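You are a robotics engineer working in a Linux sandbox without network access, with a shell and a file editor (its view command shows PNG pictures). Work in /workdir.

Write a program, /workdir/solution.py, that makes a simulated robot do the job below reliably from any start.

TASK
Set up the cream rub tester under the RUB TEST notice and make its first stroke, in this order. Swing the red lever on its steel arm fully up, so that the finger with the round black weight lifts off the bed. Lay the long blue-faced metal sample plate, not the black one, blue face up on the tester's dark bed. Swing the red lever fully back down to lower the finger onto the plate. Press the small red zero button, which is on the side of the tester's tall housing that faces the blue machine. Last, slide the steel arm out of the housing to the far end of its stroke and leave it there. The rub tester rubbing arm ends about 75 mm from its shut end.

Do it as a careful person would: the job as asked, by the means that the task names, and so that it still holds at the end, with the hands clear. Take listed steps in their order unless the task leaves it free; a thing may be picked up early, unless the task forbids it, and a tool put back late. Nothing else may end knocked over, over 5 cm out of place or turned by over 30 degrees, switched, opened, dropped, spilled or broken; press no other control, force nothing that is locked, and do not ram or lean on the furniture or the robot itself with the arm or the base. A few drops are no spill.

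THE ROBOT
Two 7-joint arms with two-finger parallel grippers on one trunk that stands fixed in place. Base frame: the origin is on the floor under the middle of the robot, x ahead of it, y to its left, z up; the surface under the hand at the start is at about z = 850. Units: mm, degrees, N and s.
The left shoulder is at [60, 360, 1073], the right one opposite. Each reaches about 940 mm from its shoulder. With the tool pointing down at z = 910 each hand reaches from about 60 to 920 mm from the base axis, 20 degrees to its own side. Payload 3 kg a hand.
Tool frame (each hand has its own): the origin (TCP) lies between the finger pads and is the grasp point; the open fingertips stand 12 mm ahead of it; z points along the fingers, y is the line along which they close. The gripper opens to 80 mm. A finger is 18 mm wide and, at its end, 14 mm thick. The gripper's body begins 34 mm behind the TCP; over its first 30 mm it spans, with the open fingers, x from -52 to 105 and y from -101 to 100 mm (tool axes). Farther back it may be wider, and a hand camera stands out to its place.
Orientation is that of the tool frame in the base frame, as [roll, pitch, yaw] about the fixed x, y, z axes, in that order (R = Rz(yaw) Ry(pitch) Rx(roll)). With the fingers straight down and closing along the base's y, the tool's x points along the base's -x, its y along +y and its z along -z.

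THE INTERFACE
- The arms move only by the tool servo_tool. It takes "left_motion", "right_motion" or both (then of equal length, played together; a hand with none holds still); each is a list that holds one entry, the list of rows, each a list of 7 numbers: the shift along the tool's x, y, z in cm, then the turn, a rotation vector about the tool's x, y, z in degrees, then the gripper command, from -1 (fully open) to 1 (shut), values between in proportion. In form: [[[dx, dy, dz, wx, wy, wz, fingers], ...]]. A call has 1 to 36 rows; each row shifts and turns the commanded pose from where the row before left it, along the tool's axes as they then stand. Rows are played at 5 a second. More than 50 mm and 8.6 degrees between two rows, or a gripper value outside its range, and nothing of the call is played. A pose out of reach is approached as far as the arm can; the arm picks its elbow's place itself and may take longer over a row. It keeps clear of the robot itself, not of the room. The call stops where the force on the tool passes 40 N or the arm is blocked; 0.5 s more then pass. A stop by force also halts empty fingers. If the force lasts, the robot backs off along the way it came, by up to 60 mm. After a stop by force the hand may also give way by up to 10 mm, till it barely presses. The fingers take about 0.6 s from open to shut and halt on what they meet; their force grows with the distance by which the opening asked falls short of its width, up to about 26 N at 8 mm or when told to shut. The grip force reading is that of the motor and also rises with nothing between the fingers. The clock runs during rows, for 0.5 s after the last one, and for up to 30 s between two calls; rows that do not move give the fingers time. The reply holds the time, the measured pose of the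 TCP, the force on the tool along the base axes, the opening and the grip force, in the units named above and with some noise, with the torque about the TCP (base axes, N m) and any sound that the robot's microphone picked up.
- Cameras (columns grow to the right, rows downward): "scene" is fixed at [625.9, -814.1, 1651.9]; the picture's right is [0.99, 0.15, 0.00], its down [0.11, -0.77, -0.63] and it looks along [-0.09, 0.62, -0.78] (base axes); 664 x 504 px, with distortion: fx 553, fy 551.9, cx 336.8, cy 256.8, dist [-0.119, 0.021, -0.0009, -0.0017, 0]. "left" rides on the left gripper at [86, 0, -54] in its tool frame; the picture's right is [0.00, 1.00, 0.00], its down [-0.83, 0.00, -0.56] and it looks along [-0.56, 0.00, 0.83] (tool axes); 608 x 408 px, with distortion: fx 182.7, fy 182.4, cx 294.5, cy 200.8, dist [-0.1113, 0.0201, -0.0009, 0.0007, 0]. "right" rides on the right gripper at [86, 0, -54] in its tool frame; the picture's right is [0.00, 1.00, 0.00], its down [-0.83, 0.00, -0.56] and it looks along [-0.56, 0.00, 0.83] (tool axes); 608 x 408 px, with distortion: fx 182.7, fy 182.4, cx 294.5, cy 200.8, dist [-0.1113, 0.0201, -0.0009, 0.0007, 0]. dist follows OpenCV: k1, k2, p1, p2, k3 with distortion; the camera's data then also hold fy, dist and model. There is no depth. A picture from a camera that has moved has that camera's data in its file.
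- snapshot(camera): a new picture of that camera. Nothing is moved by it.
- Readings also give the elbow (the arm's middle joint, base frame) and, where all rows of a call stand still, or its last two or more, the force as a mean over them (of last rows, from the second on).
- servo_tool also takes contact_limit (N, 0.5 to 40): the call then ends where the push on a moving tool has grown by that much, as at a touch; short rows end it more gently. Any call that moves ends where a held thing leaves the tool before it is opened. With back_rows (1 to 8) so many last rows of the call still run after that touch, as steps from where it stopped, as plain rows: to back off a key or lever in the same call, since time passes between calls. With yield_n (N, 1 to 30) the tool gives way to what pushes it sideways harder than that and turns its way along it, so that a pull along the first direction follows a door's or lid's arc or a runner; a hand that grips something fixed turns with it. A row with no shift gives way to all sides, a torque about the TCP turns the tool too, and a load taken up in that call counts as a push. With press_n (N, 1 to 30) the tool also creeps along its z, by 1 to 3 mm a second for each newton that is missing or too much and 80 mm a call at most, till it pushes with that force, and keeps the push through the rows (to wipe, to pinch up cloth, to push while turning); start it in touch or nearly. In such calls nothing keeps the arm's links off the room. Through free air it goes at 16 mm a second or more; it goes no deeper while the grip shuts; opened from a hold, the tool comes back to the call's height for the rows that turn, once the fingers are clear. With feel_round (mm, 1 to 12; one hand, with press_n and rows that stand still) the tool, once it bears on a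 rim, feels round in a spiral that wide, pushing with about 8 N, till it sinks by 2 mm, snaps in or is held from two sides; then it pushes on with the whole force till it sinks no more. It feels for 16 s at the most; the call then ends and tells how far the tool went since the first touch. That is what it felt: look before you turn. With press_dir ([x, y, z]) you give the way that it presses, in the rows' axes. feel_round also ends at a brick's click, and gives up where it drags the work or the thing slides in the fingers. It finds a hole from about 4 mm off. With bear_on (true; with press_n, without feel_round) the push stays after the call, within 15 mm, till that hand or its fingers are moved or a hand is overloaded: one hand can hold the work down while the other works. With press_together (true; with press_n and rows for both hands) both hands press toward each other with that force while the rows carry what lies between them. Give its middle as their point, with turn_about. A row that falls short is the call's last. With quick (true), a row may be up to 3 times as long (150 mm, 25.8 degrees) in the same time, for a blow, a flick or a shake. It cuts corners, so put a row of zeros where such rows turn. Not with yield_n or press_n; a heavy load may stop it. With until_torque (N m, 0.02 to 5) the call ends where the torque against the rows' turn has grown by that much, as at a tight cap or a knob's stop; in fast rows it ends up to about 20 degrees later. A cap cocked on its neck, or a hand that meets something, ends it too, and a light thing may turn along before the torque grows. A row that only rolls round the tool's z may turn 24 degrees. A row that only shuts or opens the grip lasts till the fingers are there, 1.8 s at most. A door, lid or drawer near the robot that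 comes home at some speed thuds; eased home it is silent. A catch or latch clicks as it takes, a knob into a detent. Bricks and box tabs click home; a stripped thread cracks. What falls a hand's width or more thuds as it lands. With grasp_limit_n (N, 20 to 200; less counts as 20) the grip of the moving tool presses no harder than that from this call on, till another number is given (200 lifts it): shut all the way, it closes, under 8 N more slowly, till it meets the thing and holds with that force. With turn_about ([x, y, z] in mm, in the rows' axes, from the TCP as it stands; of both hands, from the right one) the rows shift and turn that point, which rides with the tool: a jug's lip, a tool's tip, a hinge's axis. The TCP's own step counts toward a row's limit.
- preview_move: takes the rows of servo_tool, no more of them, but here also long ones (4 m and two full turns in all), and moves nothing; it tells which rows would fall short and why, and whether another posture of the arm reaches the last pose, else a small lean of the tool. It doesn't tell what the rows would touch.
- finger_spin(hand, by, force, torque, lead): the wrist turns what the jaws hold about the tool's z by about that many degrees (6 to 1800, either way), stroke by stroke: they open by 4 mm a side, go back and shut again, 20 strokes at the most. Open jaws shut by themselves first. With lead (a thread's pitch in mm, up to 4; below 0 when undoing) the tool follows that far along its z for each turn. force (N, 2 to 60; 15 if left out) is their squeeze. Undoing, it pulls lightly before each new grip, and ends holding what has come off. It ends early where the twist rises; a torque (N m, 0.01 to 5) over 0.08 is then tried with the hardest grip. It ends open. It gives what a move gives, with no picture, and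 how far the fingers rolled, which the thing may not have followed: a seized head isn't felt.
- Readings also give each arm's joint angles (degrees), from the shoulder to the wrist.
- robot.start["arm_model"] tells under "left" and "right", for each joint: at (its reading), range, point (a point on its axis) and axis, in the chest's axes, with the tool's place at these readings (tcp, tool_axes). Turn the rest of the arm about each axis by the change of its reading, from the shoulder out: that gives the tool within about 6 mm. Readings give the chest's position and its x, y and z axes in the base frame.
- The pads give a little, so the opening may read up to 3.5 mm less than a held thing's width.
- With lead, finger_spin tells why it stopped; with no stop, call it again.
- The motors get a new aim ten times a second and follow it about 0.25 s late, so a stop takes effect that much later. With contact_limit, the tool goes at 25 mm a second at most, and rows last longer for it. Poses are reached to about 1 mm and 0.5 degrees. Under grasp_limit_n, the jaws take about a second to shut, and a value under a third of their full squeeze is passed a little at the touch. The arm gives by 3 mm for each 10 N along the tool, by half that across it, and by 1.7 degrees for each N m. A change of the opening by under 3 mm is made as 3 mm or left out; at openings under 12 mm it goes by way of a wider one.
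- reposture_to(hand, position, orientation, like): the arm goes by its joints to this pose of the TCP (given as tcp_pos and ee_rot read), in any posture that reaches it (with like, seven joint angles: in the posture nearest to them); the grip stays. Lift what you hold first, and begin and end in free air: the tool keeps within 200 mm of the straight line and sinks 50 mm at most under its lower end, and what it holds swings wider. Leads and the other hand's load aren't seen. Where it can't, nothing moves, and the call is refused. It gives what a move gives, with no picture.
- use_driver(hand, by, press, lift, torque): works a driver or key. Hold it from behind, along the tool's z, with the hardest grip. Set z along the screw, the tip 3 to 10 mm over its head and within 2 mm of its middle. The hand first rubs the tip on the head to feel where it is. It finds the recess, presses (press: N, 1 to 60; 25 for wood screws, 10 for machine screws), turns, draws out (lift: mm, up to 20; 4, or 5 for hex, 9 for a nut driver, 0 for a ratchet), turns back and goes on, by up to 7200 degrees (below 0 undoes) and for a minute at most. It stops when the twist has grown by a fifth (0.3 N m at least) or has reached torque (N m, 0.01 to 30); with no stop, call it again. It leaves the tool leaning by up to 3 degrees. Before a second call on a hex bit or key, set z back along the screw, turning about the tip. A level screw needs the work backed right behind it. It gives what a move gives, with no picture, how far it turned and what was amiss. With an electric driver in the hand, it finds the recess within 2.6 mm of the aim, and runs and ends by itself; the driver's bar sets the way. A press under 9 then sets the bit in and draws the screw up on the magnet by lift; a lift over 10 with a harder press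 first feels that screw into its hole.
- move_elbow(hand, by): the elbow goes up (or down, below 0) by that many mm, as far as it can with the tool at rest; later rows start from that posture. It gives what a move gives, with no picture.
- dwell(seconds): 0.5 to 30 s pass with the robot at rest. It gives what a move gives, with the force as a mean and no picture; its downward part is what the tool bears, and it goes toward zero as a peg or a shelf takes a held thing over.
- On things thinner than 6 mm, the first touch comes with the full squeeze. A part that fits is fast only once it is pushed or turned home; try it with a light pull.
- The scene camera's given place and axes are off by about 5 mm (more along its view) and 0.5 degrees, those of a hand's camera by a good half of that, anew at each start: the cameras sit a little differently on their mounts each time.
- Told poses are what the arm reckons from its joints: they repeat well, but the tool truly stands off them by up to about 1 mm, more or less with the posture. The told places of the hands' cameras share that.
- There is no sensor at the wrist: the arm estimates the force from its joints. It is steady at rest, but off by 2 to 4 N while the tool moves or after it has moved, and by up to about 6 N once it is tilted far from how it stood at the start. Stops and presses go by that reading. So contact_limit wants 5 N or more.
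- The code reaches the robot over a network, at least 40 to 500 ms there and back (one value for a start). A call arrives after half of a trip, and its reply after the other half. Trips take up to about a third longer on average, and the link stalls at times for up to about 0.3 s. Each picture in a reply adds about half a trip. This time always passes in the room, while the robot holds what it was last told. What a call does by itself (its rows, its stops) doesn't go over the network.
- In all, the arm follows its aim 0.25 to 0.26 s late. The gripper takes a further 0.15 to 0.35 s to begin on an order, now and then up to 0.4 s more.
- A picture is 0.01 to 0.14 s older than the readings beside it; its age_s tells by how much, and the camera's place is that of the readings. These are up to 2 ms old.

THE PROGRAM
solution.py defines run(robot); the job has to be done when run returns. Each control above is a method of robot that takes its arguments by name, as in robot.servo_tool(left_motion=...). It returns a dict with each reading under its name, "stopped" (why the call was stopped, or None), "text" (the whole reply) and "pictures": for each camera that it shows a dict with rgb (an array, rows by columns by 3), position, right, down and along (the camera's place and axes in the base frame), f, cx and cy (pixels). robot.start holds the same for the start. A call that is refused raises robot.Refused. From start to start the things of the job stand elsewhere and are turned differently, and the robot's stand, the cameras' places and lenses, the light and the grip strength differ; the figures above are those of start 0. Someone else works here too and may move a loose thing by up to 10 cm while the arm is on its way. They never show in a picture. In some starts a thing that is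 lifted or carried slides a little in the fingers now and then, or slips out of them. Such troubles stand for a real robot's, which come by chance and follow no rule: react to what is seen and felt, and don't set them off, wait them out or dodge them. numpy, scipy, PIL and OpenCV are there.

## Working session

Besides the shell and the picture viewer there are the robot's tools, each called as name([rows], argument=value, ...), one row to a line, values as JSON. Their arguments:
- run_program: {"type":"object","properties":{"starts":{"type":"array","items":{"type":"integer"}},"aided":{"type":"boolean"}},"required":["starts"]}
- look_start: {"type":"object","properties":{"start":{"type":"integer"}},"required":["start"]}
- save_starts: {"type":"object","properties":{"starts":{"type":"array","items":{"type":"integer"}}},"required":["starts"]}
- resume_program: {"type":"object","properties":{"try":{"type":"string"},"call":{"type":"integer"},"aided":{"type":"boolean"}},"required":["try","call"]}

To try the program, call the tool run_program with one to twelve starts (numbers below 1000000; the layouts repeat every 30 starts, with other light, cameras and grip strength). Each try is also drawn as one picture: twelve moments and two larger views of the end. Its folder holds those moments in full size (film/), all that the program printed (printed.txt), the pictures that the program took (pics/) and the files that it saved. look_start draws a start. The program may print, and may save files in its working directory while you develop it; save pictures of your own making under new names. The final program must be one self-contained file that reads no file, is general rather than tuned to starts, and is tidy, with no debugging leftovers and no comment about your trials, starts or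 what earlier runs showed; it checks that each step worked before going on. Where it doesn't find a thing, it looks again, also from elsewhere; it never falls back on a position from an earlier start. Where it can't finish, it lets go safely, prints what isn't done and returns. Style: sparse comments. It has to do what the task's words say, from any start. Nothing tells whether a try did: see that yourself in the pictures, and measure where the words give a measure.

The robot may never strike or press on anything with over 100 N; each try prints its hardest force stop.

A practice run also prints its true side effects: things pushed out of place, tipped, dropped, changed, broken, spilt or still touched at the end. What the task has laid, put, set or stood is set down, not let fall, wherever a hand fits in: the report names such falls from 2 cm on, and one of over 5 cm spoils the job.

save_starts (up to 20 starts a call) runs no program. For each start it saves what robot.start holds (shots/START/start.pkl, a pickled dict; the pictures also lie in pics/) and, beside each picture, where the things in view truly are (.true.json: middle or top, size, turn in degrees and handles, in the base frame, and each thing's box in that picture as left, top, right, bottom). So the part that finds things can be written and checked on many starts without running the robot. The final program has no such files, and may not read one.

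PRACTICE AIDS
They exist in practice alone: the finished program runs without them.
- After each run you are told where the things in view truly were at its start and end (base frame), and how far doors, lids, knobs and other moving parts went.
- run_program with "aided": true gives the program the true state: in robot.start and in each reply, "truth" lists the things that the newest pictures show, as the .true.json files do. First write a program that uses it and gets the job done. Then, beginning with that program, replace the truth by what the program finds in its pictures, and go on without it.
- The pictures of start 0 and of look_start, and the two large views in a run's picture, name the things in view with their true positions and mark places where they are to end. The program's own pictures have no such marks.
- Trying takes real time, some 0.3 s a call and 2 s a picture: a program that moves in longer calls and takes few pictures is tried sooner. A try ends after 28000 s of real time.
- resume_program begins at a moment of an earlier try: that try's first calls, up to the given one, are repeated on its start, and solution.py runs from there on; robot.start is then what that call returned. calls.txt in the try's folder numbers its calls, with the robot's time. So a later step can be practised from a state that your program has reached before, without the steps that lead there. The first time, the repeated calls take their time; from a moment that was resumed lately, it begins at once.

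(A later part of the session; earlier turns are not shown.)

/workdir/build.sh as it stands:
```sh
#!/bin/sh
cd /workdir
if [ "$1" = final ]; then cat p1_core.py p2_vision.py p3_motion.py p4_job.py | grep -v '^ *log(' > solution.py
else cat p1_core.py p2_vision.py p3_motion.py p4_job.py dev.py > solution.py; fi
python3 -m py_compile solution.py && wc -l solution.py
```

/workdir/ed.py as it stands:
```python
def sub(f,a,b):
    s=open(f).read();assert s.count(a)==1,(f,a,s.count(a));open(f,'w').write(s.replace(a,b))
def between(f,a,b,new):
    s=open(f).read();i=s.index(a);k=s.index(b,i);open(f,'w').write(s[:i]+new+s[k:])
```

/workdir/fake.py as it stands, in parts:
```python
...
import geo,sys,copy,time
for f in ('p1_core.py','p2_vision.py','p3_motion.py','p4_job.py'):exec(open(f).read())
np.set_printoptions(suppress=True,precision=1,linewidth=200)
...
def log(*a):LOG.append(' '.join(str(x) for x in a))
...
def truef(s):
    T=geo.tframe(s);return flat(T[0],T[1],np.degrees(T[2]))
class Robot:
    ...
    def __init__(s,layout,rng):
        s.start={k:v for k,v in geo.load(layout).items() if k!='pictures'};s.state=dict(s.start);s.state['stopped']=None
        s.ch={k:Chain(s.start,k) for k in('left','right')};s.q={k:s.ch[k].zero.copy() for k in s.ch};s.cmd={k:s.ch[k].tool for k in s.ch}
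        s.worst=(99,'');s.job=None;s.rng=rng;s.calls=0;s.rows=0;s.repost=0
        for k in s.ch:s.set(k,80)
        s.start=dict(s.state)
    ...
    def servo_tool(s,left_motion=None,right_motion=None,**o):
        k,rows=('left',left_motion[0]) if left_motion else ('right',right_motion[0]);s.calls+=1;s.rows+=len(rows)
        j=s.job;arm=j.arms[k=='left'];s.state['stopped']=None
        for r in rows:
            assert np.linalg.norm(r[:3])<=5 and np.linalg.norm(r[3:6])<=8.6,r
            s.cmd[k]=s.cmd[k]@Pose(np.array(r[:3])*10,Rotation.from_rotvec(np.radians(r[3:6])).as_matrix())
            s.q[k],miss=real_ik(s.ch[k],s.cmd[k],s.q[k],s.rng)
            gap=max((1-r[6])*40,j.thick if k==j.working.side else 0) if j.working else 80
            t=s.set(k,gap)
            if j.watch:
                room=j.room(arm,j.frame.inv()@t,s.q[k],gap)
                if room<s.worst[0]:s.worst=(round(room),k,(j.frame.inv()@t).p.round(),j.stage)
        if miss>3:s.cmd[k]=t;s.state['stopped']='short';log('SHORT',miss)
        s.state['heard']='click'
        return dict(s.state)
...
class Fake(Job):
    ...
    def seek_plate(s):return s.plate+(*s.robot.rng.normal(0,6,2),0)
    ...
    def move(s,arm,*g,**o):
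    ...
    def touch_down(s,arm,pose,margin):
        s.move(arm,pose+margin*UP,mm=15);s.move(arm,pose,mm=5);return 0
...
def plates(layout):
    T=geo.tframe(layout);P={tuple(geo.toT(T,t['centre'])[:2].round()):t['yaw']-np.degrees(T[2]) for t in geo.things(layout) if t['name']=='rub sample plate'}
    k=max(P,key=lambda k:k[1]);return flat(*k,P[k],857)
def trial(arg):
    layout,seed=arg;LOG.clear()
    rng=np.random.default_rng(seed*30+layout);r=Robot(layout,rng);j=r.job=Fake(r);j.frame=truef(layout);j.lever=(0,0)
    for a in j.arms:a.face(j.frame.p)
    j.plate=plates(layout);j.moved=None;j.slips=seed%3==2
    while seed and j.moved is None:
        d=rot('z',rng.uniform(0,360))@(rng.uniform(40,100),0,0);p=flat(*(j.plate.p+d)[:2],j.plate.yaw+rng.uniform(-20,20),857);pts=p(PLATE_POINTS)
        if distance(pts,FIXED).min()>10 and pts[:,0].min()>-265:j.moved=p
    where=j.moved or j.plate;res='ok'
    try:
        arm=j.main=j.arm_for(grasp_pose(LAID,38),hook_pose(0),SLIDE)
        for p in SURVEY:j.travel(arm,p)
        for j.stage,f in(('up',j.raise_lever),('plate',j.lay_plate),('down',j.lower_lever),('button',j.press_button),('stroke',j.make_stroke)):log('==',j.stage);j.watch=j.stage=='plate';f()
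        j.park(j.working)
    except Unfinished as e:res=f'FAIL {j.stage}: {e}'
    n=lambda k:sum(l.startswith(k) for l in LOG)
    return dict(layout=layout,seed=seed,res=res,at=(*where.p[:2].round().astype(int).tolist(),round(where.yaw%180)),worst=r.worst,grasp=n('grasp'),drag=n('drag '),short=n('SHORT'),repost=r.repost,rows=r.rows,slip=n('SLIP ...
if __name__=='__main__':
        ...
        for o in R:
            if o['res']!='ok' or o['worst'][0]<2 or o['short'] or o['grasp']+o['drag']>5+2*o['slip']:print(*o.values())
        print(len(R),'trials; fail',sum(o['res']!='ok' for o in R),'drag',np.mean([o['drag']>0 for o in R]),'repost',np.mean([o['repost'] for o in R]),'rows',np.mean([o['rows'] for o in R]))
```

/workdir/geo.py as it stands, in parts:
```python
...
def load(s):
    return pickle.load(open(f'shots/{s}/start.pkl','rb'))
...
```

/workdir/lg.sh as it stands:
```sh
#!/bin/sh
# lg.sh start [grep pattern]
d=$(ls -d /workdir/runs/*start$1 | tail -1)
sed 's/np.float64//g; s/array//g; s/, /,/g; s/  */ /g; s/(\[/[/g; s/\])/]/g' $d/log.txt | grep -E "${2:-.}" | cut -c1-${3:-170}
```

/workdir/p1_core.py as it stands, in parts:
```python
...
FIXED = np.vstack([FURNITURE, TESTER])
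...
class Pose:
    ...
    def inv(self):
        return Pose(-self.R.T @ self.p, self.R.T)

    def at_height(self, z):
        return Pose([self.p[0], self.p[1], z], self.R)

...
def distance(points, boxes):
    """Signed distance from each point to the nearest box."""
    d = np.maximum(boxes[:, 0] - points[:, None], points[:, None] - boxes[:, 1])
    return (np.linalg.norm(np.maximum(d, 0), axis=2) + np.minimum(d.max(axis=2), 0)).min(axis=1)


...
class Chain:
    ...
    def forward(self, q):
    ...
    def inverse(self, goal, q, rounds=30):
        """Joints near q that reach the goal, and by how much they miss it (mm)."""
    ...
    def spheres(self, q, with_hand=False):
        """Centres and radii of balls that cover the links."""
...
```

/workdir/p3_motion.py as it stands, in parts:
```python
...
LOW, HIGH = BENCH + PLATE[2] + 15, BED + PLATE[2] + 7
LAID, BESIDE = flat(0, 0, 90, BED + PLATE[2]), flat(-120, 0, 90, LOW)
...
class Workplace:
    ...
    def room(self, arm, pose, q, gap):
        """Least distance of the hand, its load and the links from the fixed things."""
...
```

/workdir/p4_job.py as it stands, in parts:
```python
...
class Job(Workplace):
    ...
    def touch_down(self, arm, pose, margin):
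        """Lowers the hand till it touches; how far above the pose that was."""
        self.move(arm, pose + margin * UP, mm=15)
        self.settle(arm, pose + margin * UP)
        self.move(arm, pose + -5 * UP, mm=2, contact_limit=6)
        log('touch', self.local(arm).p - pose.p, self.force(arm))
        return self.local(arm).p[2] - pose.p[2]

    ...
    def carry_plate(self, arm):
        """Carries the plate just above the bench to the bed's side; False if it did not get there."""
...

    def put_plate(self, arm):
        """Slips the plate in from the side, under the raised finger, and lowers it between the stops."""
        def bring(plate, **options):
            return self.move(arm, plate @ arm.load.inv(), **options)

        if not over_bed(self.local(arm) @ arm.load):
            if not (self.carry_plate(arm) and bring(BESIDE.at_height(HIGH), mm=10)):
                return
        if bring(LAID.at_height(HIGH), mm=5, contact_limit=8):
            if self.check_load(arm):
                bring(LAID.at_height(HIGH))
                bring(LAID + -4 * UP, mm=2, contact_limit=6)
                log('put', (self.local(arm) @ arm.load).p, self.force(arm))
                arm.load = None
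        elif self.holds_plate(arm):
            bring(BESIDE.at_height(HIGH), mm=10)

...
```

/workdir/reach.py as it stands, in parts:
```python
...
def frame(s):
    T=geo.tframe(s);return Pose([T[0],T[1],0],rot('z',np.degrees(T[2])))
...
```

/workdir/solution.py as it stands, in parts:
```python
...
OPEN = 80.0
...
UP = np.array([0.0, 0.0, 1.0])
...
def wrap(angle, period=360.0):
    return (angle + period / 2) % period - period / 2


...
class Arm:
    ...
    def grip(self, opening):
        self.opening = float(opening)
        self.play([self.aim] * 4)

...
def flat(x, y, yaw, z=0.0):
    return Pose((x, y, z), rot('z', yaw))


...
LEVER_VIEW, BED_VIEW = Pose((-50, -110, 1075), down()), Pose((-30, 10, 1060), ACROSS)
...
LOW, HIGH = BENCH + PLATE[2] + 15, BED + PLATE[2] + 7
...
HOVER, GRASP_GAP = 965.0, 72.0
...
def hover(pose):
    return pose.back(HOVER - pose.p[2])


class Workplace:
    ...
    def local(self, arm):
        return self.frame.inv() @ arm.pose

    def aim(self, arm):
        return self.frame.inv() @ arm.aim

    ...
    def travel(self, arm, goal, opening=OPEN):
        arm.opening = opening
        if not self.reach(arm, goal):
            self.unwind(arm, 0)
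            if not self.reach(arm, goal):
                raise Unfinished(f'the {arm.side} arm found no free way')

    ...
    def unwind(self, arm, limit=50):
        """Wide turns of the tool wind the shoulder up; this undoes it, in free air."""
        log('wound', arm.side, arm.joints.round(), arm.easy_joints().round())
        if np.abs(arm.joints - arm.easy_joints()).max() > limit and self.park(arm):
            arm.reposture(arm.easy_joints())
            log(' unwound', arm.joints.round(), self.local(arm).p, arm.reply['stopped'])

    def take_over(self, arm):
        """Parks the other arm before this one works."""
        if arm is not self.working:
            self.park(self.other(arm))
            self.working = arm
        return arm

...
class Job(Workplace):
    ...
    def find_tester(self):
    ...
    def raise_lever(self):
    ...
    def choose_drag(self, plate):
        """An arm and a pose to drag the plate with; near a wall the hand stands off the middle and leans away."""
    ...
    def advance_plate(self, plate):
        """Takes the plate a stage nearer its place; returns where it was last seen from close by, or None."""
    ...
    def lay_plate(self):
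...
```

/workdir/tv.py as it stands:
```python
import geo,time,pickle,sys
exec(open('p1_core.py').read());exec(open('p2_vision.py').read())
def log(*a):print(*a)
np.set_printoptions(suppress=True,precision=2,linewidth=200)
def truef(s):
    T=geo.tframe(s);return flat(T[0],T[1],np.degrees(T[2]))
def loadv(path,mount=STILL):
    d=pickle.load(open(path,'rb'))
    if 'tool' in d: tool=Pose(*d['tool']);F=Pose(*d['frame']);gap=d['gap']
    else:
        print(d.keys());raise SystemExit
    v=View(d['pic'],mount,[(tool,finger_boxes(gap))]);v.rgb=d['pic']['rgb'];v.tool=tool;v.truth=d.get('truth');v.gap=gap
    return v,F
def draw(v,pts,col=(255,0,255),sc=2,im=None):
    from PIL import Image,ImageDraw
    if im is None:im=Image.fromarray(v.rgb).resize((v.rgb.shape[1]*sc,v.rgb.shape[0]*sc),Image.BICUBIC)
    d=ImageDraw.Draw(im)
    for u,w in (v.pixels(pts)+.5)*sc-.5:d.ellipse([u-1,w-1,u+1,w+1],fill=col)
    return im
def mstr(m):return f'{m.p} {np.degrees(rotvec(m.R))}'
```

```bash
cd /workdir; python3 fake.py one 3 3 | sed -n '/== plate/,/== down/p' | cut -c1-170; cat > t20.py <<'EOF'
from fake import *
import fake
old=Robot.servo_tool
def st(s,*a,**k):
    r=old(s,*a,**k);j=s.job
    if j.stage=='plate':
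        arm=j.working;q=s.q[arm.side];c,rad=arm.chain.spheres(q);P=j.frame.inv()(c)
        d=np.array([distance(P,FIXED[i:i+1])-rad for i in range(len(FIXED))]);i,k=np.unravel_index(d.argmin(),d.shape)
        print(j.frame.inv()(arm.chain.forward(q)[0].p).round(),q.round(),'links',round(d.min()),'box',i,'ball',k,P[k].round(),'elbow',P[0].round())
    return r
Robot.servo_tool=st
for sd in (0,3):print(trial((3,sd))[0])
EOF
python3 t20.py
```

```text
== plate
wound left [ 27.   8. -18. 108.   3.  64.  52.] [  1.   8.   9. 108.  -1.  64.  55.]
grasp left [-175.2   77.2  862. ] -175 lean 0
route left [-175.   77.  965.] 1 room 53
wound left [ 25. -23. -18. 159. -10.  43.  65.] [ -4. -22.  13. 159.   7.  43.  53.]
grasp left [-131.8  131.5  862. ] -161 lean 0
route left [-132.  132.  965.] 1 room 47
route left [-120.   38.  877.] 4 room 20
put [ -0.4   0.1 883.2] [0. 0. 0.]
route left [ -30.   10. 1060.] 2 room -18
wound left [ 84. -26. -77. 124. -29.  65. -24.] [ 17.  -5. -18. 126.  -2.  59. -44.]
route left [-254.   65. 1203.] 1 room 1
 unwound [  9. -40.   8. 136.   5.  84.  15.] [-254.5   64.5 1203.1] None
== down
[-187.   79.  965.] [ 16. -23.  -7. 160.  -4.  43.  62.] links 122 box 3 ball 7 [-257.  186. 1200.] elbow [-414.  421. 1396.]
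[-182.   75.  965.] [ 16. -22.  -7. 159.  -4.  43.  62.] links 119 box 3 ball 7 [-252.  182. 1200.] elbow [-410.  416. 1397.]
[-182.   75.  873.] [ 17.  -6.  -9. 162.  -2.  24.  61.] links 127 box 0 ball 8 [-231.  147. 1080.] elbow [-366.  338. 1396.]
[-182.   75.  862.] [ 18.  -4.  -9. 162.  -2.  22.  60.] links 128 box 0 ball 8 [-232.  147. 1069.] elbow [-360.  327. 1394.]
[-182.   75.  862.] [ 19.  -4. -10. 162.  -2.  22.  60.] links 128 box 0 ball 8 [-232.  147. 1069.] elbow [-359.  327. 1394.]
[-182.   75.  877.] [ 18.  -7.  -9. 162.  -3.  25.  61.] links 127 box 0 ball 8 [-231.  148. 1084.] elbow [-368.  343. 1397.]
[-120.   38.  877.] [ 36.   3. -30. 150.   3.  28. -42.] links 72 box 14 ball 17 [-120.   38. 1027.] elbow [-344.  294. 1385.]
[-120.   38.  899.] [ 36.  -1. -31. 150.  -1.  31. -39.] links 78 box 14 ball 17 [-120.   38. 1049.] elbow [-346.  316. 1391.]
[ -5.  38. 899.] [ 32.  13. -36. 134.  12.  36. -58.] links 36 box 14 ball 17 [  -5.   38. 1049.] elbow [-320.  253. 1367.]
[ -0.  38. 899.] [ 31.  13. -35. 133.  13.  37. -59.] links 36 box 14 ball 17 [  -0.   38. 1049.] elbow [-318.  251. 1365.]
[ -0.  38. 899.] [ 31.  13. -35. 133.  13.  37. -59.] links 36 box 14 ball 17 [  -0.   38. 1049.] elbow [-318.  251. 1366.]
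[ -0.  38. 888.] [ 30.  15. -34. 133.  14.  35. -60.] links 31 box 14 ball 17 [  -0.   38. 1038.] elbow [-315.  244. 1362.]
[  0.  38. 888.] [ 28.  14. -32. 133.  13.  35. -59.] links 31 box 14 ball 17 [   0.   38. 1038.] elbow [-313.  246. 1362.]
[ -0.  38. 965.] [ 29.   4. -34. 131.   3.  45. -52.] links 48 box 3 ball 5 [-167.  169. 1251.] elbow [-329.  298. 1383.]
[ -30.   10. 1060.] [ 33.  -5. -33. 126.  -3.  59. -43.] links 56 box 3 ball 5 [-186.  175. 1315.] elbow [-346.  343. 1394.]
{'layout': 3, 'seed': 0, 'res': 'ok', 'at': (-144, 78, 5), 'worst': (4, 'left', array([-182.,   75.,  877.]), 'plate'), 'grasp': 2, 'drag': 0, 'short': 0, 'repost': 1, 'rows': 515, 'slip': 0}
[-175.   77.  965.] [ 25. -23. -18. 159. -10.  43.  65.] links 107 box 3 ball 7 [-240.  188. 1200.] elbow [-390.  428. 1395.]
[-132.  132.  965.] [ 17. -25. -22. 160. -13.  44.  71.] links 60 box 0 ball 8 [-186.  201. 1172.] elbow [-402.  444. 1392.]
[-132.  132.  873.] [ 19.  -8. -24. 164.  -8.  24.  67.] links 66 box 0 ball 8 [-191.  197. 1080.] elbow [-355.  361. 1397.]
[-132.  132.  862.] [ 21.  -6. -25. 164.  -7.  22.  66.] links 68 box 0 ball 8 [-192.  196. 1069.] elbow [-349.  349. 1395.]
[-132.  132.  862.] [ 23.  -6. -27. 164.  -7.  22.  66.] links 67 box 0 ball 8 [-192.  196. 1069.] elbow [-348.  350. 1395.]
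[-132.  132.  877.] [ 21.  -9. -26. 163.  -9.  25.  68.] links 65 box 0 ball 8 [-190.  198. 1084.] elbow [-356.  367. 1397.]
[-198.   59.  877.] [ 78. -17. -73. 160. -35.  30.  32.] links 93 box 3 ball 4 [-252.  268. 1233.] elbow [-293.  389. 1382.]
[-120.   38.  877.] [ 99. -24. -99. 147. -42.  37. -10.] links 35 box 3 ball 4 [-186.  257. 1220.] elbow [-236.  389. 1356.]
[-120.   38.  899.] [ 92. -25. -91. 147. -40.  40. -11.] links 35 box 3 ball 4 [-191.  264. 1233.] elbow [-245.  403. 1360.]
[ -5.  38. 899.] [ 104.  -32. -109.  131.  -44.   47.  -20.] links -27 box 0 ball 5 [ -94.  227. 1189.] elbow [-195.  403. 1327.]
[ -0.  38. 899.] [ 105.  -32. -110.  130.  -43.   47.  -20.] links -28 box 0 ball 4 [-112.  261. 1216.] elbow [-194.  402. 1326.]
[ -0.  38. 899.] [ 104.  -33. -109.  130.  -44.   47.  -20.] links -29 box 0 ball 4 [-111.  263. 1215.] elbow [-192.  404. 1324.]
[ -0.  38. 888.] [ 107.  -32. -112.  131.  -44.   45.  -20.] links -30 box 0 ball 4 [-110.  259. 1210.] elbow [-190.  397. 1324.]
[  0.  38. 888.] [ 107.  -33. -112.  130.  -45.   45.  -19.] links -31 box 0 ball 4 [-109.  260. 1209.] elbow [-189.  399. 1322.]
[  0.  38. 965.] [ 94. -28. -96. 129. -36.  53. -25.] links -30 box 3 ball 4 [-131.  266. 1260.] elbow [-226.  414. 1348.]
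[ -30.   10. 1060.] [ 84. -26. -77. 124. -29.  65. -24.] links -5 box 3 ball 5 [-138.  214. 1303.] elbow [-258.  419. 1364.]
[-254.   65. 1203.] [ 55. -45. -24. 135. -17.  87.  38.] links 121 box 3 ball 6 [-282.  247. 1395.] elbow [-335.  534. 1350.]
{'layout': 3, 'seed': 3, 'res': 'ok', 'at': (-96, 144, 19), 'worst': (-28, 'left', array([ -0.,  38., 899.]), 'plate'), 'grasp': 2, 'drag': 0, 'short': 0, 'repost': 1, 'rows': 563, 'slip': 0}
```

```bash
cd /workdir; python3 - <<'EOF'
from ed import *
sub('p4_job.py',"""    def put_plate(self, arm):""","""    def room_to_lay(self, arm):
        \"\"\"Whether hand and links, as they now stand, would stay clear on the way to the bed.\"\"\"
        goal = LAID.at_height(HIGH) @ arm.load.inv()
        log('room to lay', self.room(arm, goal, arm.chain.inverse(self.frame @ goal, arm.joints)[0], arm.gap))
        return self.room(arm, goal, arm.chain.inverse(self.frame @ goal, arm.joints)[0], arm.gap) > 2

    def put_plate(self, arm):""")
sub('p4_job.py',"if not (self.carry_plate(arm) and bring(","if not (self.carry_plate(arm) and self.room_to_lay(arm) and bring(")
sub('fake.py',"            if j.watch:\n","""            c,rad=s.ch[k].spheres(s.q[k]);lk=(distance(j.frame.inv()(c),FIXED)-rad).min()
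            if j.stage and lk<s.links[0]:s.links=(round(lk),k,(j.frame.inv()@t).p.round(),j.stage)
            if j.watch:
""")
sub('fake.py',"s.worst=(99,'');","s.worst=s.links=(99,'');")
sub('fake.py',"worst=r.worst,","worst=r.worst,links=r.links,")
sub('fake.py',"o['worst'][0]<2 or o['short']","o['worst'][0]<2 or o['links'][0]<12 or o['short']")
EOF
cat > t21.py <<'EOF'
from fake import *
from multiprocessing import Pool
if __name__=='__main__':
    R=[o for o,_ in Pool(os.cpu_count()).map(trial,[(l,s) for l in (3,20,2,29,5) for s in range(0,12)],1)]
    for o in R:
        if o['res']!='ok' or o['worst'][0]<2 or o['links'][0]<15 or o['grasp']+o['drag']>3+2*o['slip']:print(*o.values())
    print(len(R),'fail',sum(o['res']!='ok' for o in R))
EOF
time python3 t21.py
```

```text
3 3 ok (-96, 144, 19) (7, 'left', array([-84.,  38., 899.]), 'plate') (23, 'left', array([-120.,   38.,  965.]), 'plate') 3 1 0 2 642 0
29 3 ok (-17, 161, 173) (7, 'right', array([ -0.,  38., 899.]), 'plate') (14, 'right', array([-17., 161., 965.]), 'plate') 1 2 0 1 574 0
29 5 ok (-30, 196, 166) (4, 'right', array([-16., 188., 875.]), 'plate') (13, 'right', array([-40., 188., 875.]), 'plate') 2 2 0 0 621 1
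29 10 ok (3, 163, 166) (0, 'right', array([  3., 163., 965.]), 'plate') (0, 'right', array([  3., 163., 965.]), 'plate') 1 2 0 0 566 0
60 fail 0
real	2m31.021s
user	4m58.239s
sys	0m0.270s
```

```bash
cd /workdir; cat > x4.py <<'EOF'
_put=Job.put_plate;_done=[]
CASES={15:(-125,290,91),14:(-179,431,2),19:(-131,353,30),29:(0,170,170)}
def run(robot):
    j=Job(robot);j.find_tester();j.raise_lever()
    p=j.seek_plate()
    key=min(LAYOUTS,key=lambda k:np.linalg.norm(np.r_[j.frame.p[:2],p.p[:2]]-LAYOUTS[k]))
    target=flat(*CASES[key],857)
    def staged(self,arm):
        now=self.aim(arm)@arm.load;yaw=now.yaw+wrap(target.yaw-now.yaw,180)
        self.move(arm,flat(-175,130,now.yaw,LOW)@arm.load.inv(),flat(-175,130,yaw,LOW)@arm.load.inv(),mm=20);_done.append(1)
    Job.put_plate=staged
    while not _done:p=j.advance_plate(p or j.seek_plate())
    Job.put_plate=_put
    p=p or j.seek_plate();j.unwind(j.main)
    arm,press=j.choose_drag(target);start=press+(p.p-target.p)
    log('STAGE',key,arm.side,press.p,180-press.tilt)
    j.travel(j.take_over(arm),hover(start),GRASP_GAP);arm.grip(0);j.touch_down(arm,start,22)
    here=j.local(arm);d=(target.p-p.p)*(1,1,0)
    j.move(arm,here+(0,d[1],0),here+d,mm=8,press_n=8,press_dir=(-UP@here.R).tolist())
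    arm.aim=arm.pose;j.move(arm,hover(j.local(arm)),mm=15);arm.grip(OPEN)
    j.travel(j.take_over(j.main),LEVER_VIEW);j.unwind(j.main);j.travel(j.main,LEVER_VIEW)
    log('STAGED')
    try:j.lay_plate();print('laid')
    except Unfinished as e:print(e)
EOF
python3 - <<'EOF' >> x4.py
from fake import *
print('LAYOUTS=',{k:[round(float(v)) for v in (*truef(k).p[:2],*plates(k).p[:2])] for k in (15,14,19,29)})
EOF
tail -1 x4.py; ./build.sh; cat x4.py >> solution.py
```

```text
LAYOUTS= {15: [745, -110, -192, 324], 14: [745, -110, -172, 379], 19: [645, -110, -204, 333], 29: [595, -360, -65, 168]}
1132 solution.py
```

run_program(starts=[74,75,79,89], aided=true)

```text
start 74: the program ran to its end; ended at 220 s after 120 calls; force stops 0; side effects: none; picture: runs/021_start74/film.png
truly, at the start (base frame, mm): rub tester lift lever middle [727.0, -238.0, 936.0], turned to -0.0 degrees (shut 0.0, open 50.0); rub sample plate middle [573.0, 269.0, 853.0], turned 9.0 degrees; rub tester bed top [745.0, -110.0, 880.0], turned -90.0 degrees; rub tester zero button middle [745.0, -428.0, 970.0], slid to -0.0 (shut 0.0, open 4.0); rub tester rubbing arm middle [745.0, -285.0, 935.0], slid to 0.0 (shut 0.0, open 85.0); rub tester crank middle [670.0, -365.0, 923.0], turned to 0.0 degrees (shut 0.0, open 360.0); rub tester weighted finger middle [745.0, -170.0, 966.0], slid to -0.0 (shut 0.0, open 20.0); hinge cycler power switch middle [653.0, -680.0, 905.0], turned to 0.0 degrees (shut 0.0, open 90.0); knee hinge with blue pads middle [520.0, -735.0, 856.0], turned -90.0 degrees; knee hinge with black pads middle [575.0, -735.0, 856.0], turned -90.0 degrees; rub sample plate middle [525.0, -191.0, 853.0], turned -90.0 degrees; hinge cycler flex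 button middle [657.0, -770.0, 912.0], slid to -0.0 (shut 0.0, open 4.0); hinge cycler guard middle [765.0, -790.0, 1036.0], turned to -0.0 degrees (shut 0.0, open 85.0)
truly, at the end (base frame, mm): rub tester lift lever middle [727.0, -227.0, 959.0], turned to 49.0 degrees (shut 0.0, open 50.0); rub sample plate middle [745.0, -110.0, 883.0], turned -90.0 degrees; rub tester bed top [745.0, -110.0, 880.0], turned -90.0 degrees; rub tester zero button middle [745.0, -428.0, 970.0], slid to -0.0 (shut 0.0, open 4.0); rub tester rubbing arm middle [745.0, -284.0, 935.0], slid to 0.8 (shut 0.0, open 85.0); rub tester weighted finger middle [745.0, -169.0, 985.0], slid to 19.6 (shut 0.0, open 20.0); rub sample plate middle [525.0, -191.0, 853.0], turned -90.0 degrees; rub tester crank middle [670.0, -365.0, 923.0], turned to 0.0 degrees (shut 0.0, open 360.0); shade card middle [545.0, 530.0, 852.0], turned -90.0 degrees; shade card middle [542.0, 399.0, 852.0], turned -86.0 degrees
truly, parts that move: rub tester lift lever turns from 0 (shut) to 50 (open) degrees: -0 at the start, -0 to 50 on the way, 49 at the end; rub tester zero button slides from 0 (shut) to 4 (open) mm: -0 at the start, -0 to -0 on the way, -0 at the end; rub tester rubbing arm slides from 0 (shut) to 85 (open) mm: 0 at the start, 0 to 4 on the way, 0.8 at the end; rub tester crank turns from 0 (shut) to 360 (open) degrees: 0 at the start, 0 to 0 on the way, 0 at the end; rub tester weighted finger slides from 0 (shut) to 20 (open) mm: -0 at the start, -0 to 20 on the way, 19.6 at the end; hinge cycler power switch turns from 0 (shut) to 90 (open) degrees: 0 at the start, 0 to 0 on the way, 0 at the end; hinge cycler flex button slides from 0 (shut) to 4 (open) mm: -0 at the start, -0 to -0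 on the way, -0 at the end; hinge cycler guard turns from 0 (shut) to 85 (open) degrees: -0 at the start, -0 to -0 on the way, -0 at the end
laid

start 75: the program ran to its end; ended at 243 s after 118 calls; force stops 0; side effects: none; picture: runs/021_start75/film.png
truly, at the start (base frame, mm): rub tester lift lever middle [727.0, -238.0, 936.0], turned to -0.0 degrees (shut 0.0, open 50.0); rub sample plate middle [553.0, 214.0, 853.0], turned 76.0 degrees; rub tester bed top [745.0, -110.0, 880.0], turned -90.0 degrees; rub tester zero button middle [745.0, -428.0, 970.0], slid to -0.0 (shut 0.0, open 4.0); rub tester rubbing arm middle [745.0, -285.0, 935.0], slid to 0.0 (shut 0.0, open 85.0); rub tester weighted finger middle [745.0, -170.0, 966.0], slid to -0.0 (shut 0.0, open 20.0); rub sample plate middle [525.0, -330.0, 853.0], turned -90.0 degrees; rub tester crank middle [670.0, -365.0, 923.0], turned to 0.0 degrees (shut 0.0, open 360.0); shade booth read button middle [637.0, 410.0, 1335.0], slid to -0.0 (shut 0.0, open 4.0)
truly, at the end (base frame, mm): rub tester lift lever middle [727.0, -226.0, 959.0], turned to 48.9 degrees (shut 0.0, open 50.0); rub sample plate middle [744.0, -111.0, 883.0], turned -90.0 degrees; rub tester bed top [745.0, -110.0, 880.0], turned -90.0 degrees; rub tester zero button middle [745.0, -428.0, 970.0], slid to -0.0 (shut 0.0, open 4.0); rub tester rubbing arm middle [745.0, -283.0, 935.0], slid to 1.7 (shut 0.0, open 85.0); shade booth light selector middle [634.0, 530.0, 1325.0], turned to 0.0 degrees (shut 0.0, open 120.0); shade booth power switch middle [633.0, 640.0, 1325.0], turned to 0.0 degrees (shut 0.0, open 90.0); shade booth read button middle [637.0, 410.0, 1335.0], slid to -0.0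 (shut 0.0, open 4.0); rub sample plate middle [525.0, -330.0, 853.0], turned -90.0 degrees; rub tester crank middle [670.0, -365.0, 923.0], turned to 0.0 degrees (shut 0.0, open 360.0); shade card middle [545.0, 530.0, 852.0], turned -90.0 degrees; shade card middle [545.0, 390.0, 852.0], turned -90.0 degrees
truly, parts that move: rub tester lift lever turns from 0 (shut) to 50 (open) degrees: -0 at the start, -0 to 50 on the way, 48.9 at the end; rub tester zero button slides from 0 (shut) to 4 (open) mm: -0 at the start, -0 to -0 on the way, -0 at the end; rub tester rubbing arm slides from 0 (shut) to 85 (open) mm: 0 at the start, 0 to 2.3 on the way, 1.7 at the end; rub tester weighted finger slides from 0 (shut) to 20 (open) mm: -0 at the start, -0 to 20 on the way, 19.6 at the end; rub tester crank turns from 0 (shut) to 360 (open) degrees: 0 at the start, 0 to 0 on the way, 0 at the end; shade booth read button slides from 0 (shut) to 4 (open) mm: -0 at the start, -0 to -0 on the way, -0 at the end; shade booth light selector turns from 0 (shut) to 120 (open) degrees: 0 at the start, 0 to 0 on the way, 0 at the end; shade booth power switch turns from 0 (shut) to 90 (open) degrees: 0 at the start, 0 to 0 on the way, 0 at the end
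laid

start 79: the program ran to its end; ended at 197 s after 100 calls; force stops 0; side effects: none; picture: runs/021_start79/film.png
truly, at the start (base frame, mm): rub tester lift lever middle [627.0, -238.0, 936.0], turned to -0.0 degrees (shut 0.0, open 50.0); rub sample plate middle [441.0, 223.0, 853.0], turned 96.0 degrees; rub tester bed top [645.0, -110.0, 880.0], turned -90.0 degrees; rub tester zero button middle [645.0, -428.0, 970.0], slid to -0.0 (shut 0.0, open 4.0); rub tester rubbing arm middle [645.0, -285.0, 935.0], slid to 0.0 (shut 0.0, open 85.0); rub tester crank middle [570.0, -365.0, 923.0], turned to 0.0 degrees (shut 0.0, open 360.0); rub tester weighted finger middle [645.0, -170.0, 966.0], slid to -0.0 (shut 0.0, open 20.0); hinge cycler power switch middle [553.0, -680.0, 905.0], turned to 0.0 degrees (shut 0.0, open 90.0); hinge cycler guard middle [665.0, -790.0, 1036.0], turned to -0.0 degrees (shut 0.0, open 85.0); hinge cycler flex button middle [557.0, -770.0, 912.0], slid to -0.0 (shut 0.0, open 4.0); rub sample plate middle [425.0, -205.0, 853.0], turned -90.0 degrees; knee hinge with black pads middle [475.0, -735.0, 856.0], turned -90.0 degrees; knee hinge with blue pads middle [420.0, -735.0, 856.0], turned -90.0 degrees
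truly, at the end (base frame, mm): rub tester lift lever middle [627.0, -224.0, 959.0], turned to 49.2 degrees (shut 0.0, open 50.0); rub sample plate middle [648.0, -109.0, 883.0], turned -90.0 degrees; rub tester bed top [645.0, -110.0, 880.0], turned -90.0 degrees; rub tester zero button middle [645.0, -428.0, 970.0], slid to -0.0 (shut 0.0, open 4.0); rub tester rubbing arm middle [645.0, -281.0, 935.0], slid to 3.5 (shut 0.0, open 85.0); rub tester weighted finger middle [645.0, -166.0, 985.0], slid to 19.7 (shut 0.0, open 20.0); rub sample plate middle [425.0, -205.0, 853.0], turned -90.0 degrees; rub tester crank middle [570.0, -365.0, 923.0], turned to 0.0 degrees (shut 0.0, open 360.0); shade card middle [445.0, 530.0, 852.0], turned -90.0 degrees; shade card middle [445.0, 390.0, 852.0], turned -90.0 degrees
truly, parts that move: rub tester lift lever turns from 0 (shut) to 50 (open) degrees: -0 at the start, -0 to 50 on the way, 49.2 at the end; rub tester zero button slides from 0 (shut) to 4 (open) mm: -0 at the start, -0 to -0 on the way, -0 at the end; rub tester rubbing arm slides from 0 (shut) to 85 (open) mm: 0 at the start, 0 to 5.6 on the way, 3.5 at the end; rub tester crank turns from 0 (shut) to 360 (open) degrees: 0 at the start, 0 to 0 on the way, 0 at the end; rub tester weighted finger slides from 0 (shut) to 20 (open) mm: -0 at the start, -0 to 20 on the way, 19.7 at the end; hinge cycler power switch turns from 0 (shut) to 90 (open) degrees: 0 at the start, 0 to 0 on the way, 0 at the end; hinge cycler guard turns from 0 (shut) to 85 (open) degrees: -0 at the start, -0 to -0 on the way, -0 at the end; hinge cycler flex button slides from 0 (shut) to 4 (open) mm: -0 at the start, -0 to -0 on the way, -0 at the end
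laid

start 89: the program ran to its end; ended at 182 s after 103 calls; force stops 2, the hardest at 51 N; side effects: none; picture: runs/021_start89/film.png
truly, at the start (base frame, mm): rub tester lift lever middle [577.0, -488.0, 936.0], turned to -0.0 degrees (shut 0.0, open 50.0); rub sample plate middle [530.0, -192.0, 853.0], turned -22.0 degrees; rub tester bed top [595.0, -360.0, 880.0], turned -90.0 degrees; rub tester zero button middle [595.0, -678.0, 970.0], slid to -0.0 (shut 0.0, open 4.0); rub tester rubbing arm middle [595.0, -535.0, 935.0], slid to 0.0 (shut 0.0, open 85.0); rub tester weighted finger middle [595.0, -420.0, 966.0], slid to -0.0 (shut 0.0, open 20.0); rub sample plate middle [405.0, -500.0, 853.0], turned -90.0 degrees; rub tester crank middle [520.0, -615.0, 923.0], turned to 0.0 degrees (shut 0.0, open 360.0); shade card middle [395.0, 140.0, 852.0], turned -90.0 degrees
truly, at the end (base frame, mm): rub tester lift lever middle [577.0, -477.0, 959.0], turned to 49.2 degrees (shut 0.0, open 50.0); rub sample plate middle [595.0, -361.0, 883.0], turned -90.0 degrees; rub tester bed top [595.0, -360.0, 880.0], turned -90.0 degrees; rub tester zero button middle [595.0, -678.0, 970.0], slid to -0.0 (shut 0.0, open 4.0); rub tester rubbing arm middle [595.0, -534.0, 935.0], slid to 0.8 (shut 0.0, open 85.0); rub tester weighted finger middle [595.0, -419.0, 985.0], slid to 19.7 (shut 0.0, open 20.0); rub tester crank middle [520.0, -615.0, 923.0], turned to 0.0 degrees (shut 0.0, open 360.0); rub sample plate middle [405.0, -500.0, 853.0], turned -90.0 degrees; foam sample middle [405.0, 640.0, 858.0], turned -90.0 degrees; thickness gauge lift lever middle [615.0, 731.0, 1000.0], turned to -0.0 degrees (shut 0.0, open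 45.0); foam sample middle [405.0, 750.0, 856.0], turned -90.0 degrees; shade card middle [395.0, 280.0, 852.0], turned -90.0 degrees
truly, parts that move: rub tester lift lever turns from 0 (shut) to 50 (open) degrees: -0 at the start, -0 to 50 on the way, 49.2 at the end; rub tester zero button slides from 0 (shut) to 4 (open) mm: -0 at the start, -0 to -0 on the way, -0 at the end; rub tester rubbing arm slides from 0 (shut) to 85 (open) mm: 0 at the start, 0 to 0.8 on the way, 0.8 at the end; rub tester weighted finger slides from 0 (shut) to 20 (open) mm: -0 at the start, -0 to 20 on the way, 19.7 at the end; rub tester crank turns from 0 (shut) to 360 (open) degrees: 0 at the start, 0 to 0 on the way, 0 at the end; thickness gauge lift lever turns from 0 (shut) to 45 (open) degrees: -0 at the start, -0 to -0 on the way, -0 at the end; hinge cycler power switch turns from 0 (shut) to 90 (open) degrees: 0 at the start, 0 to 0 on the way, 0 at the end
laid
```

```bash
cd /workdir; for s in 74 75 79; do echo "--- $s"; ./lg.sh $s '.' 130 | sed -n '/STAGED/,$p' | grep -E '^drag|^grasp|^touch|stop|^look' | grep -v 'as much as' | head -9; done; echo --- 89;  ./lg.sh 89 '.' 190 | grep -vE '^settle|^wound|as much as|^ level|^plate|^route|^load' | head -70
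```

```text
--- 74
look 13 148 [ -50. -110. 1075.3] [49.5,([-181.8, 424.9, 853. ],(9.2),0),0.8]
look 14 151 [-130.8 59. 1079.9] [49.5,([-181.8, 424.9, 853. ],(9.2),0),0.8]
drag left [-180.3 426.4 869. ] 180 lean 0
look 15 159 [-180.5 426.8 965.2] [49.4,([-181.8, 424.9, 853. ],(9.2),0),0.8]
touch [0.8 1.2 0.4] [ 2.6 -0.6 1.6]
dragged [-163.5 112.8 869.5] [-0.2 3.8 7. ]
look 16 180 [-164.7 112.6 960.8] [49.3,([-168.8, 115.9, 853. ],(23.2),0),0.8]
grasp right [-201.9 99.8 862. ] -157 lean 0
look 17 190 [-202.5 99.8 965.8] [49.2,([-168.8, 115.9, 853. ],(23.2),0),0.8]
--- 75
look 12 160 [ -50.2 -109.8 1074.2] [49.4,([-126.3, 287.8, 853. ],(76.2),0),1.7]
look 13 165 [-130.2 60.4 1081.1] [49.4,([-126.3, 287.8, 853. ],(76.2),0),1.7]
drag right [-138.4 276.3 870.8] -180 lean 14
look 14 171 [-161.5 276.4 962.1] [49.4,([-126.3, 287.8, 853. ],(76.2),0),1.7]
touch [-0.5 0.6 -0.1] [-0.7 0.5 1.7]
dragged [-175.8 102.5 870.7] [-0.3 2.7 6.4]
look 15 191 [-199. 100.2 958.4] [49.2,([-161.8, 112.7, 853. ],(76.2),0),1.7]
grasp right [-172. 75.8 862. ] -104 lean 0
look 16 196 [-171.9 75.6 964.8] [49.2,([-161.8, 112.7, 853. ],(76.2),0),1.7]
--- 79
look 12 153 [ -49.7 -109.5 1074.5] [49.5,([-165.1, 335.8, 853. ],(6.2),0),3.5]
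grasp right [-227.8 343. 862. ] -174 lean 0
look 13 158 [-228.5 343.4 965.2] [49.5,([-165.1, 335.8, 853. ],(6.2),0),3.5]
grasp right [-202.8 331.4 862. ] -174 lean 0
look 14 160 [-202.8 332.2 964.5] [49.5,([-165.1, 335.8, 853. ],(6.2),0),3.5]
touch [-0.2 0.4 -0.3] [-1.4 -0.1 2.3]
look 15 169 [-203.3 332.2 877.2] [49.4,([-165.1, 336.8, 868. ],(6.2),0),3.5]
look 16 180 [-119. 37.9 877.3] [49.3,([-118.7, -1. , 867. ],(-89.8),1),3.5]
look 17 187 [ 1.1 38.6 900.4] [49.3,([ 1.3, 0.5,891. ],(-89.8),1),3.5]
--- 89
tester 2.3 [ 587. -361. 0.] 0.0
look 1 10 [ -30. 10.2 1060.4] [-0.0,([-57.,169.,853.],(-22.0),0),0.0]
look 2 15 [ -40.1 -139.4 1090.3] [-0.0,([-57.,169.,853.],(-22.0),0),0.0]
look 3 18 [ -49.4 -109.7 1074. ] [-0.0,([-57.,169.,853.],(-22.0),0),0.0]
survey 0.97 [ 594.8 -360.1 0. ] -0.00976139942975034 [ 2.2 -0.9 2.1] [-0.3 -0.1 -0.2]
look 4 19 [ -49.5 -109.3 1074.6] [-0.0,([-64.9,168.1,853. ],(-22.0),0),0.0]
lever 0.94 [0.5 0.2 1. ]
 swing 0.5 0 [ 0.7 -136. 949.9] [-0.4 -0.9 -3.7] 70.3 [0.1,-0.0,-0.0]
 swing 0.5 0 [ 0.5 -136.2 951.3] [ -1.2 0.4 -13.7] 71.2 [0.1,-0.0,-0.0]
 swing 2.5 0 [ 0.1 -136.8 953.8] [ -3.3 2.9 -18.8] 71.6 [1.9,-0.0,-0.0]
 swing 7.5 0 [ -0.6 -137. 958.9] [ -4.4 -0.3 -19.9] 71.8 [6.4,-0.0,-0.0]
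 swing 12.8 0 [ -0.5 -136.9 964.2] [ -3.8 2.2 -19.7] 71.8 [11.5,-0.0,-0.0]
 swing 17.1 0 [ -0.7 -136.3 968.5] [ -4.2 -0.5 -20. ] 71.9 [15.7,-0.0,-0.0]
 swing 21.6 0 [ -0.7 -135.3 973. ] [ -5.6 -1. -20.9] 71.9 [20.2,-0.0,-0.0]
 swing 25.8 0 [ -1.8 -134.9 977. ] [ -6.1 -0.3 -25.5] 72.2 [22.6,-0.0,0.5]
 swing 28.0 0 [ -1.8 -134.3 980.9] [ -7.9 -0.3 -27.4] 72.7 [27.3,-0.0,0.4]
look 5 48 [ -49.9 -109.1 1075.1] [27.3,([-64.9,168.1,853. ],(-22.0),0),0.0]
lever 0.93 [27.2 -0.2 0.5]
clamp 16.6 [-0.9 -0.1 0.6] 44.2 [ -6.9 4.9 -5.2 131.8 151.1 5.3 -89. ]
 swing 29.4 0 [ -18.4 -143.9 962.5] [-1.1 -0.4 -8.4] 17.8 [28.9,-0.0,-0.0]
 swing 32.9 0 [ -18.9 -142. 965.3] [ -1.7 1.2 -14.8] 18.6 [32.0,-0.0,-0.0]
 swing 36.2 0 [ -18.6 -140.8 967.9] [ -1.1 2.6 -19.1] 19.2 [35.3,-0.0,-0.0]
 swing 39.7 0 [ -17.9 -138.9 970.5] [ -1.7 -0.1 -25.5] 19.3 [39.4,-0.0,-0.0]
 swing 45.7 0 [ -16.3 -135.2 974.6] [ 2.4 0.2 -22.6] 18.1 [46.1,-0.0,-0.0]
 swing 49.4 0 [ -15.3 -132.7 977. ] [ 5.3 -1.8 -22.6] 17.6 [50.0,-0.0,0.0]
 swing 49.6 1 [ -15.2 -132.7 977.1] [ 6.1 -1.9 -28.7] 17.5 [50.0,-0.0,-0.0]
 swing 49.6 2 [ -15.2 -132.7 977.1] [ 6.1 -1.6 -33.8] 17.5 [50.0,-0.0,-0.0]
look 6 76 [ -50.1 -109.2 1074.5] [50.0,([-64.9,168.1,853. ],(-22.0),0),0.8]
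lever 0.9 [50.8 0.5 0.5]
look 7 76 [ -50.1 -109.2 1074.5] [50.0,([-64.9,168.1,853. ],(-22.0),0),0.8]
drag right [-64.9 167.4 869. ] -105 lean 0
look 8 82 [-65.4 167.1 965. ] [49.9,([-64.9,168.1,853. ],(-22.0),0),0.8]
touch [-0. -0.7 0.3] [ 0.3 -0.6 0.3]
dragged [-164.3 111.4 869.3] [-0.1 4.6 6.4]
look 9 99 [-164.7 110. 962.1] [49.8,([-162.8, 112.1, 853. ],(-22.0),0),0.8]
grasp right [-198.6 126. 862. ] 158 lean 0
look 10 104 [-198.1 125.3 965.7] [49.8,([-162.8, 112.1, 853. ],(-22.0),0),0.8]
 stop right stopped in row 7 (right hand): the force on the tool passed its limit at 48 N (the reading [ 0.1 -0.1 5.6] [ 0.1 -0.2 0.3]
touch [ 0.1 -0.1 0.6] [ 0.1 -0.2 0.3]
look 11 112 [-198.8 126.5 878. ] [49.7,([-163.8, 112.1, 868. ],(-22.0),0),0.8]
look 12 123 [ -29.6 10.6 1059.9] [49.6,([-175.8, 129.1, 853. ],(-10.0),0),0.8]
STAGE 29 right [ 0. 170. 869.] 0.0
touch [ 0.2 0.6 -4.3] [ 0.3 -0.7 0.7]
 stop right stopped in row 3 (right hand): the force on the tool passed its limit at 51 N (the reading [-143.1 -32.3 -2. ] [ 0.2 -1. -0.9]
STAGED
look 13 149 [ -49.1 -109.7 1074.9] [49.5,([-192.8, 78.1, 853. ],(-12.0),0),0.8]
look 14 152 [-130. 59.9 1079.4] [49.4,([-192.8, 78.1, 853. ],(-12.0),0),0.8]
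grasp right [-230. 85.8 862. ] 168 lean 0
look 15 155 [-231.4 85.3 964.9] [49.4,([-192.8, 78.1, 853. ],(-12.0),0),0.8]
touch [-1.3 -0.6 0.5] [-1.3 -1.1 0.4]
look 16 163 [-231.5 85.3 878.6] [49.4,([-192.8, 77.1, 868. ],(-11.0),0),0.8]
look 17 167 [-119.4 39.1 879.5] [49.3,([-119.8, 0.1, 870. ],(-90.0),0),0.8]
room to lay 7.0
look 18 174 [ 0.5 38.4 900.3] [49.3,([ 0.2, -0.9,891. ],(-90.0),0),0.8]
put [ 0.2 -0.7 886.7] [-0.6 -0.1 0.3]
look 19 182 [ -30.1 8.8 1060.1] [49.2,([ 0.2, -0.9,883. ],(-90.0),0),0.8]
```

```bash
cd /workdir; ls runs/021_start89; grep -n "48 N" -r runs/021_start89/*.txt | cut -c1-700; grep -n "40 N" -r runs/019_start32/*.txt | cut -c1-500; sed -n 55,62p runs/021_start89/calls.txt | cut -c1-250
```

```text
calls.txt
film
film.png
log.txt
look01.pkl
look02.pkl
look03.pkl
look04.pkl
look05.pkl
look06.pkl
look07.pkl
look08.pkl
look09.pkl
look10.pkl
look11.pkl
look12.pkl
look13.pkl
look14.pkl
look15.pkl
look16.pkl
look17.pkl
look18.pkl
look19.pkl
moves.pkl
pics
printed.txt
solution.py
runs/021_start89/log.txt:61:  stop right stopped in row 7 (right hand): the force on the tool passed its limit at 48 N (the reading [ 0.1 -0.1  5.6] [ 0.1 -0.2  0.3]
runs/019_start32/log.txt:29:  stop right stopped in row 1 (right hand): the force on the tool passed its limit at 40 N (the reading [ 0.9 -0.8 -0.4] [-2.1  0.9  1.3]
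55 103.7 s servo_tool
56 103.9 s snapshot
57 106.2 s servo_tool
58 108.2 s servo_tool
59 109.1 s servo_tool
60 111.1 s servo_tool
61 112.4 s servo_tool
62 112.6 s snapshot
```

```bash
cd /workdir; python3 - <<'EOF'
from ed import *
sub('p4_job.py',"self.move(arm, pose + -5 * UP, mm=2, contact_limit=6)","self.move(arm, pose + -6 * UP, mm=1.2, contact_limit=6)")
EOF
cat t1.py; cat geo.py | head -40
```

```text
from tv import *
from multiprocessing import Pool
def one(s):
    st=geo.load(s);F=truef(s);vs=[View(p) for p in st['pictures'].values()]
    t=time.time();sc,f=match(TESTER_COLOURS,vs,(500,0,0),900,7,np.arange(-180,180,4.));t=time.time()-t
    sc2,f2=match(TESTER_COLOURS,vs,f.p,16,2,f.yaw+np.arange(-4,4.1,1))
    far=match(TESTER_COLOURS,vs,(500,0,0),900,7,F.yaw+np.arange(40,320,8.))[0]
    e=F.inv()@f2
    return f'{s} {sc:.2f} {sc2:.2f} other {far:.2f} err {e.p[:2]} {e.yaw:.1f} t {t:.1f}'
with Pool(4) as p:print('\n'.join(p.map(one,range(30))))
import json,pickle,numpy as np,cv2
from PIL import Image,ImageDraw
def load(s):
    return pickle.load(open(f'shots/{s}/start.pkl','rb'))
def things(s):
    out=[]
    for c in ['scene','left','right']:
        out+=json.load(open(f'shots/{s}/pics/000_{c}.true.json'))['things']
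    return out
def tframe(s):
    b=[t for t in things(s) if t['name']=='rub tester bed'][0]
    return np.array([b['top'][0],b['top'][1],np.radians(b['yaw']+90)])
def tobase(T,P):
    P=np.asarray(P,float);c,s=np.cos(T[2]),np.sin(T[2])
    return np.stack([T[0]+c*P[...,0]-s*P[...,1],T[1]+s*P[...,0]+c*P[...,1],P[...,2]],-1)
def toT(T,P):
    P=np.asarray(P,float);c,s=np.cos(T[2]),np.sin(T[2]);x=P[...,0]-T[0];y=P[...,1]-T[1]
    return np.stack([c*x+s*y,-s*x+c*y,P[...,2]],-1)
def proj(cam,P):
    d=np.asarray(P,float)-np.asarray(cam['position'])
    z=d@np.asarray(cam['along']);z=np.where(z>1,z,np.nan);x=d@np.asarray(cam['right'])/z;y=d@np.asarray(cam['down'])/z
    k1,k2,p1,p2,k3=cam['dist'];r=x*x+y*y;g=1+k1*r+k2*r*r+k3*r**3
    return np.stack([cam['f']*(x*g+2*p1*x*y+p2*(r+2*x*x))+cam['cx'],cam['fy']*(y*g+p1*(r+2*y*y)+2*p2*x*y)+cam['cy']],-1)
def ray(cam,uv):
    uv=np.asarray(uv,float).reshape(-1,1,2)
    K=np.array([[cam['f'],0,cam['cx']],[0,cam['fy'],cam['cy']],[0,0,1]])
    n=cv2.undistortPointsIter(uv,K,np.asarray(cam['dist'],float),None,None,(3,100,1e-9)).reshape(-1,2)
    return n[:,:1]*np.asarray(cam['right'])+n[:,1:]*np.asarray(cam['down'])+np.asarray(cam['along'])
def loadpic(p):
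    c=json.load(open(p[:-4]+'.json'));c['rgb']=np.array(Image.open(p).convert('RGB'));return c
def rect(cam,T,axis,val,a,b,sc,step=20,grid=True):
    A=np.arange(a[0],a[1],1/sc*np.sign(a[1]-a[0]));B=np.arange(b[0],b[1],1/sc*np.sign(b[1]-b[0]))
    AA,BB=np.meshgrid(A,B);V=np.full_like(AA,val)
    P={'z':np.stack([BB,AA,V],-1),'x':np.stack([V,AA,BB],-1),'y':np.stack([AA,V,BB],-1)}[axis]
    uv=np.nan_to_num(proj(cam,tobase(T,P)),nan=-10).astype(np.float32)
    im=Image.fromarray(cv2.remap(cam['rgb'],uv[...,0],uv[...,1],cv2.INTER_CUBIC))
    d=ImageDraw.Draw(im,'RGBA')
    for v in range(-2000,2000,step):
        if min(a)<=v<=max(a):
            x=abs(v-a[0])*sc
```

save_starts(starts=[100,101,102,103,104,105,106,107,108,109,110,111,112,113,114,115,116,117,118,119])

```text
shots/100: start.pkl, pics/000_scene.true.json, pics/000_right.true.json, pics/000_left.true.json
shots/101: start.pkl, pics/000_scene.true.json, pics/000_right.true.json, pics/000_left.true.json
shots/102: start.pkl, pics/000_scene.true.json, pics/000_right.true.json, pics/000_left.true.json
shots/103: start.pkl, pics/000_scene.true.json, pics/000_right.true.json, pics/000_left.true.json
shots/104: start.pkl, pics/000_scene.true.json, pics/000_right.true.json, pics/000_left.true.json
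shots/105: start.pkl, pics/000_scene.true.json, pics/000_right.true.json, pics/000_left.true.json
shots/106: start.pkl, pics/000_scene.true.json, pics/000_right.true.json, pics/000_left.true.json
shots/107: start.pkl, pics/000_scene.true.json, pics/000_right.true.json, pics/000_left.true.json
shots/108: start.pkl, pics/000_scene.true.json, pics/000_right.true.json, pics/000_left.true.json
shots/109: start.pkl, pics/000_scene.true.json, pics/000_right.true.json, pics/000_left.true.json
shots/110: start.pkl, pics/000_scene.true.json, pics/000_right.true.json, pics/000_left.true.json
shots/111: start.pkl, pics/000_scene.true.json, pics/000_right.true.json, pics/000_left.true.json
shots/112: start.pkl, pics/000_scene.true.json, pics/000_right.true.json, pics/000_left.true.json
shots/113: start.pkl, pics/000_scene.true.json, pics/000_right.true.json, pics/000_left.true.json
shots/114: start.pkl, pics/000_scene.true.json, pics/000_right.true.json, pics/000_left.true.json
shots/115: start.pkl, pics/000_scene.true.json, pics/000_right.true.json, pics/000_left.true.json
shots/116: start.pkl, pics/000_scene.true.json, pics/000_right.true.json, pics/000_left.true.json
shots/117: start.pkl, pics/000_scene.true.json, pics/000_right.true.json, pics/000_left.true.json
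shots/118: start.pkl, pics/000_scene.true.json, pics/000_right.true.json, pics/000_left.true.json
shots/119: start.pkl, pics/000_scene.true.json, pics/000_right.true.json, pics/000_left.true.json
```

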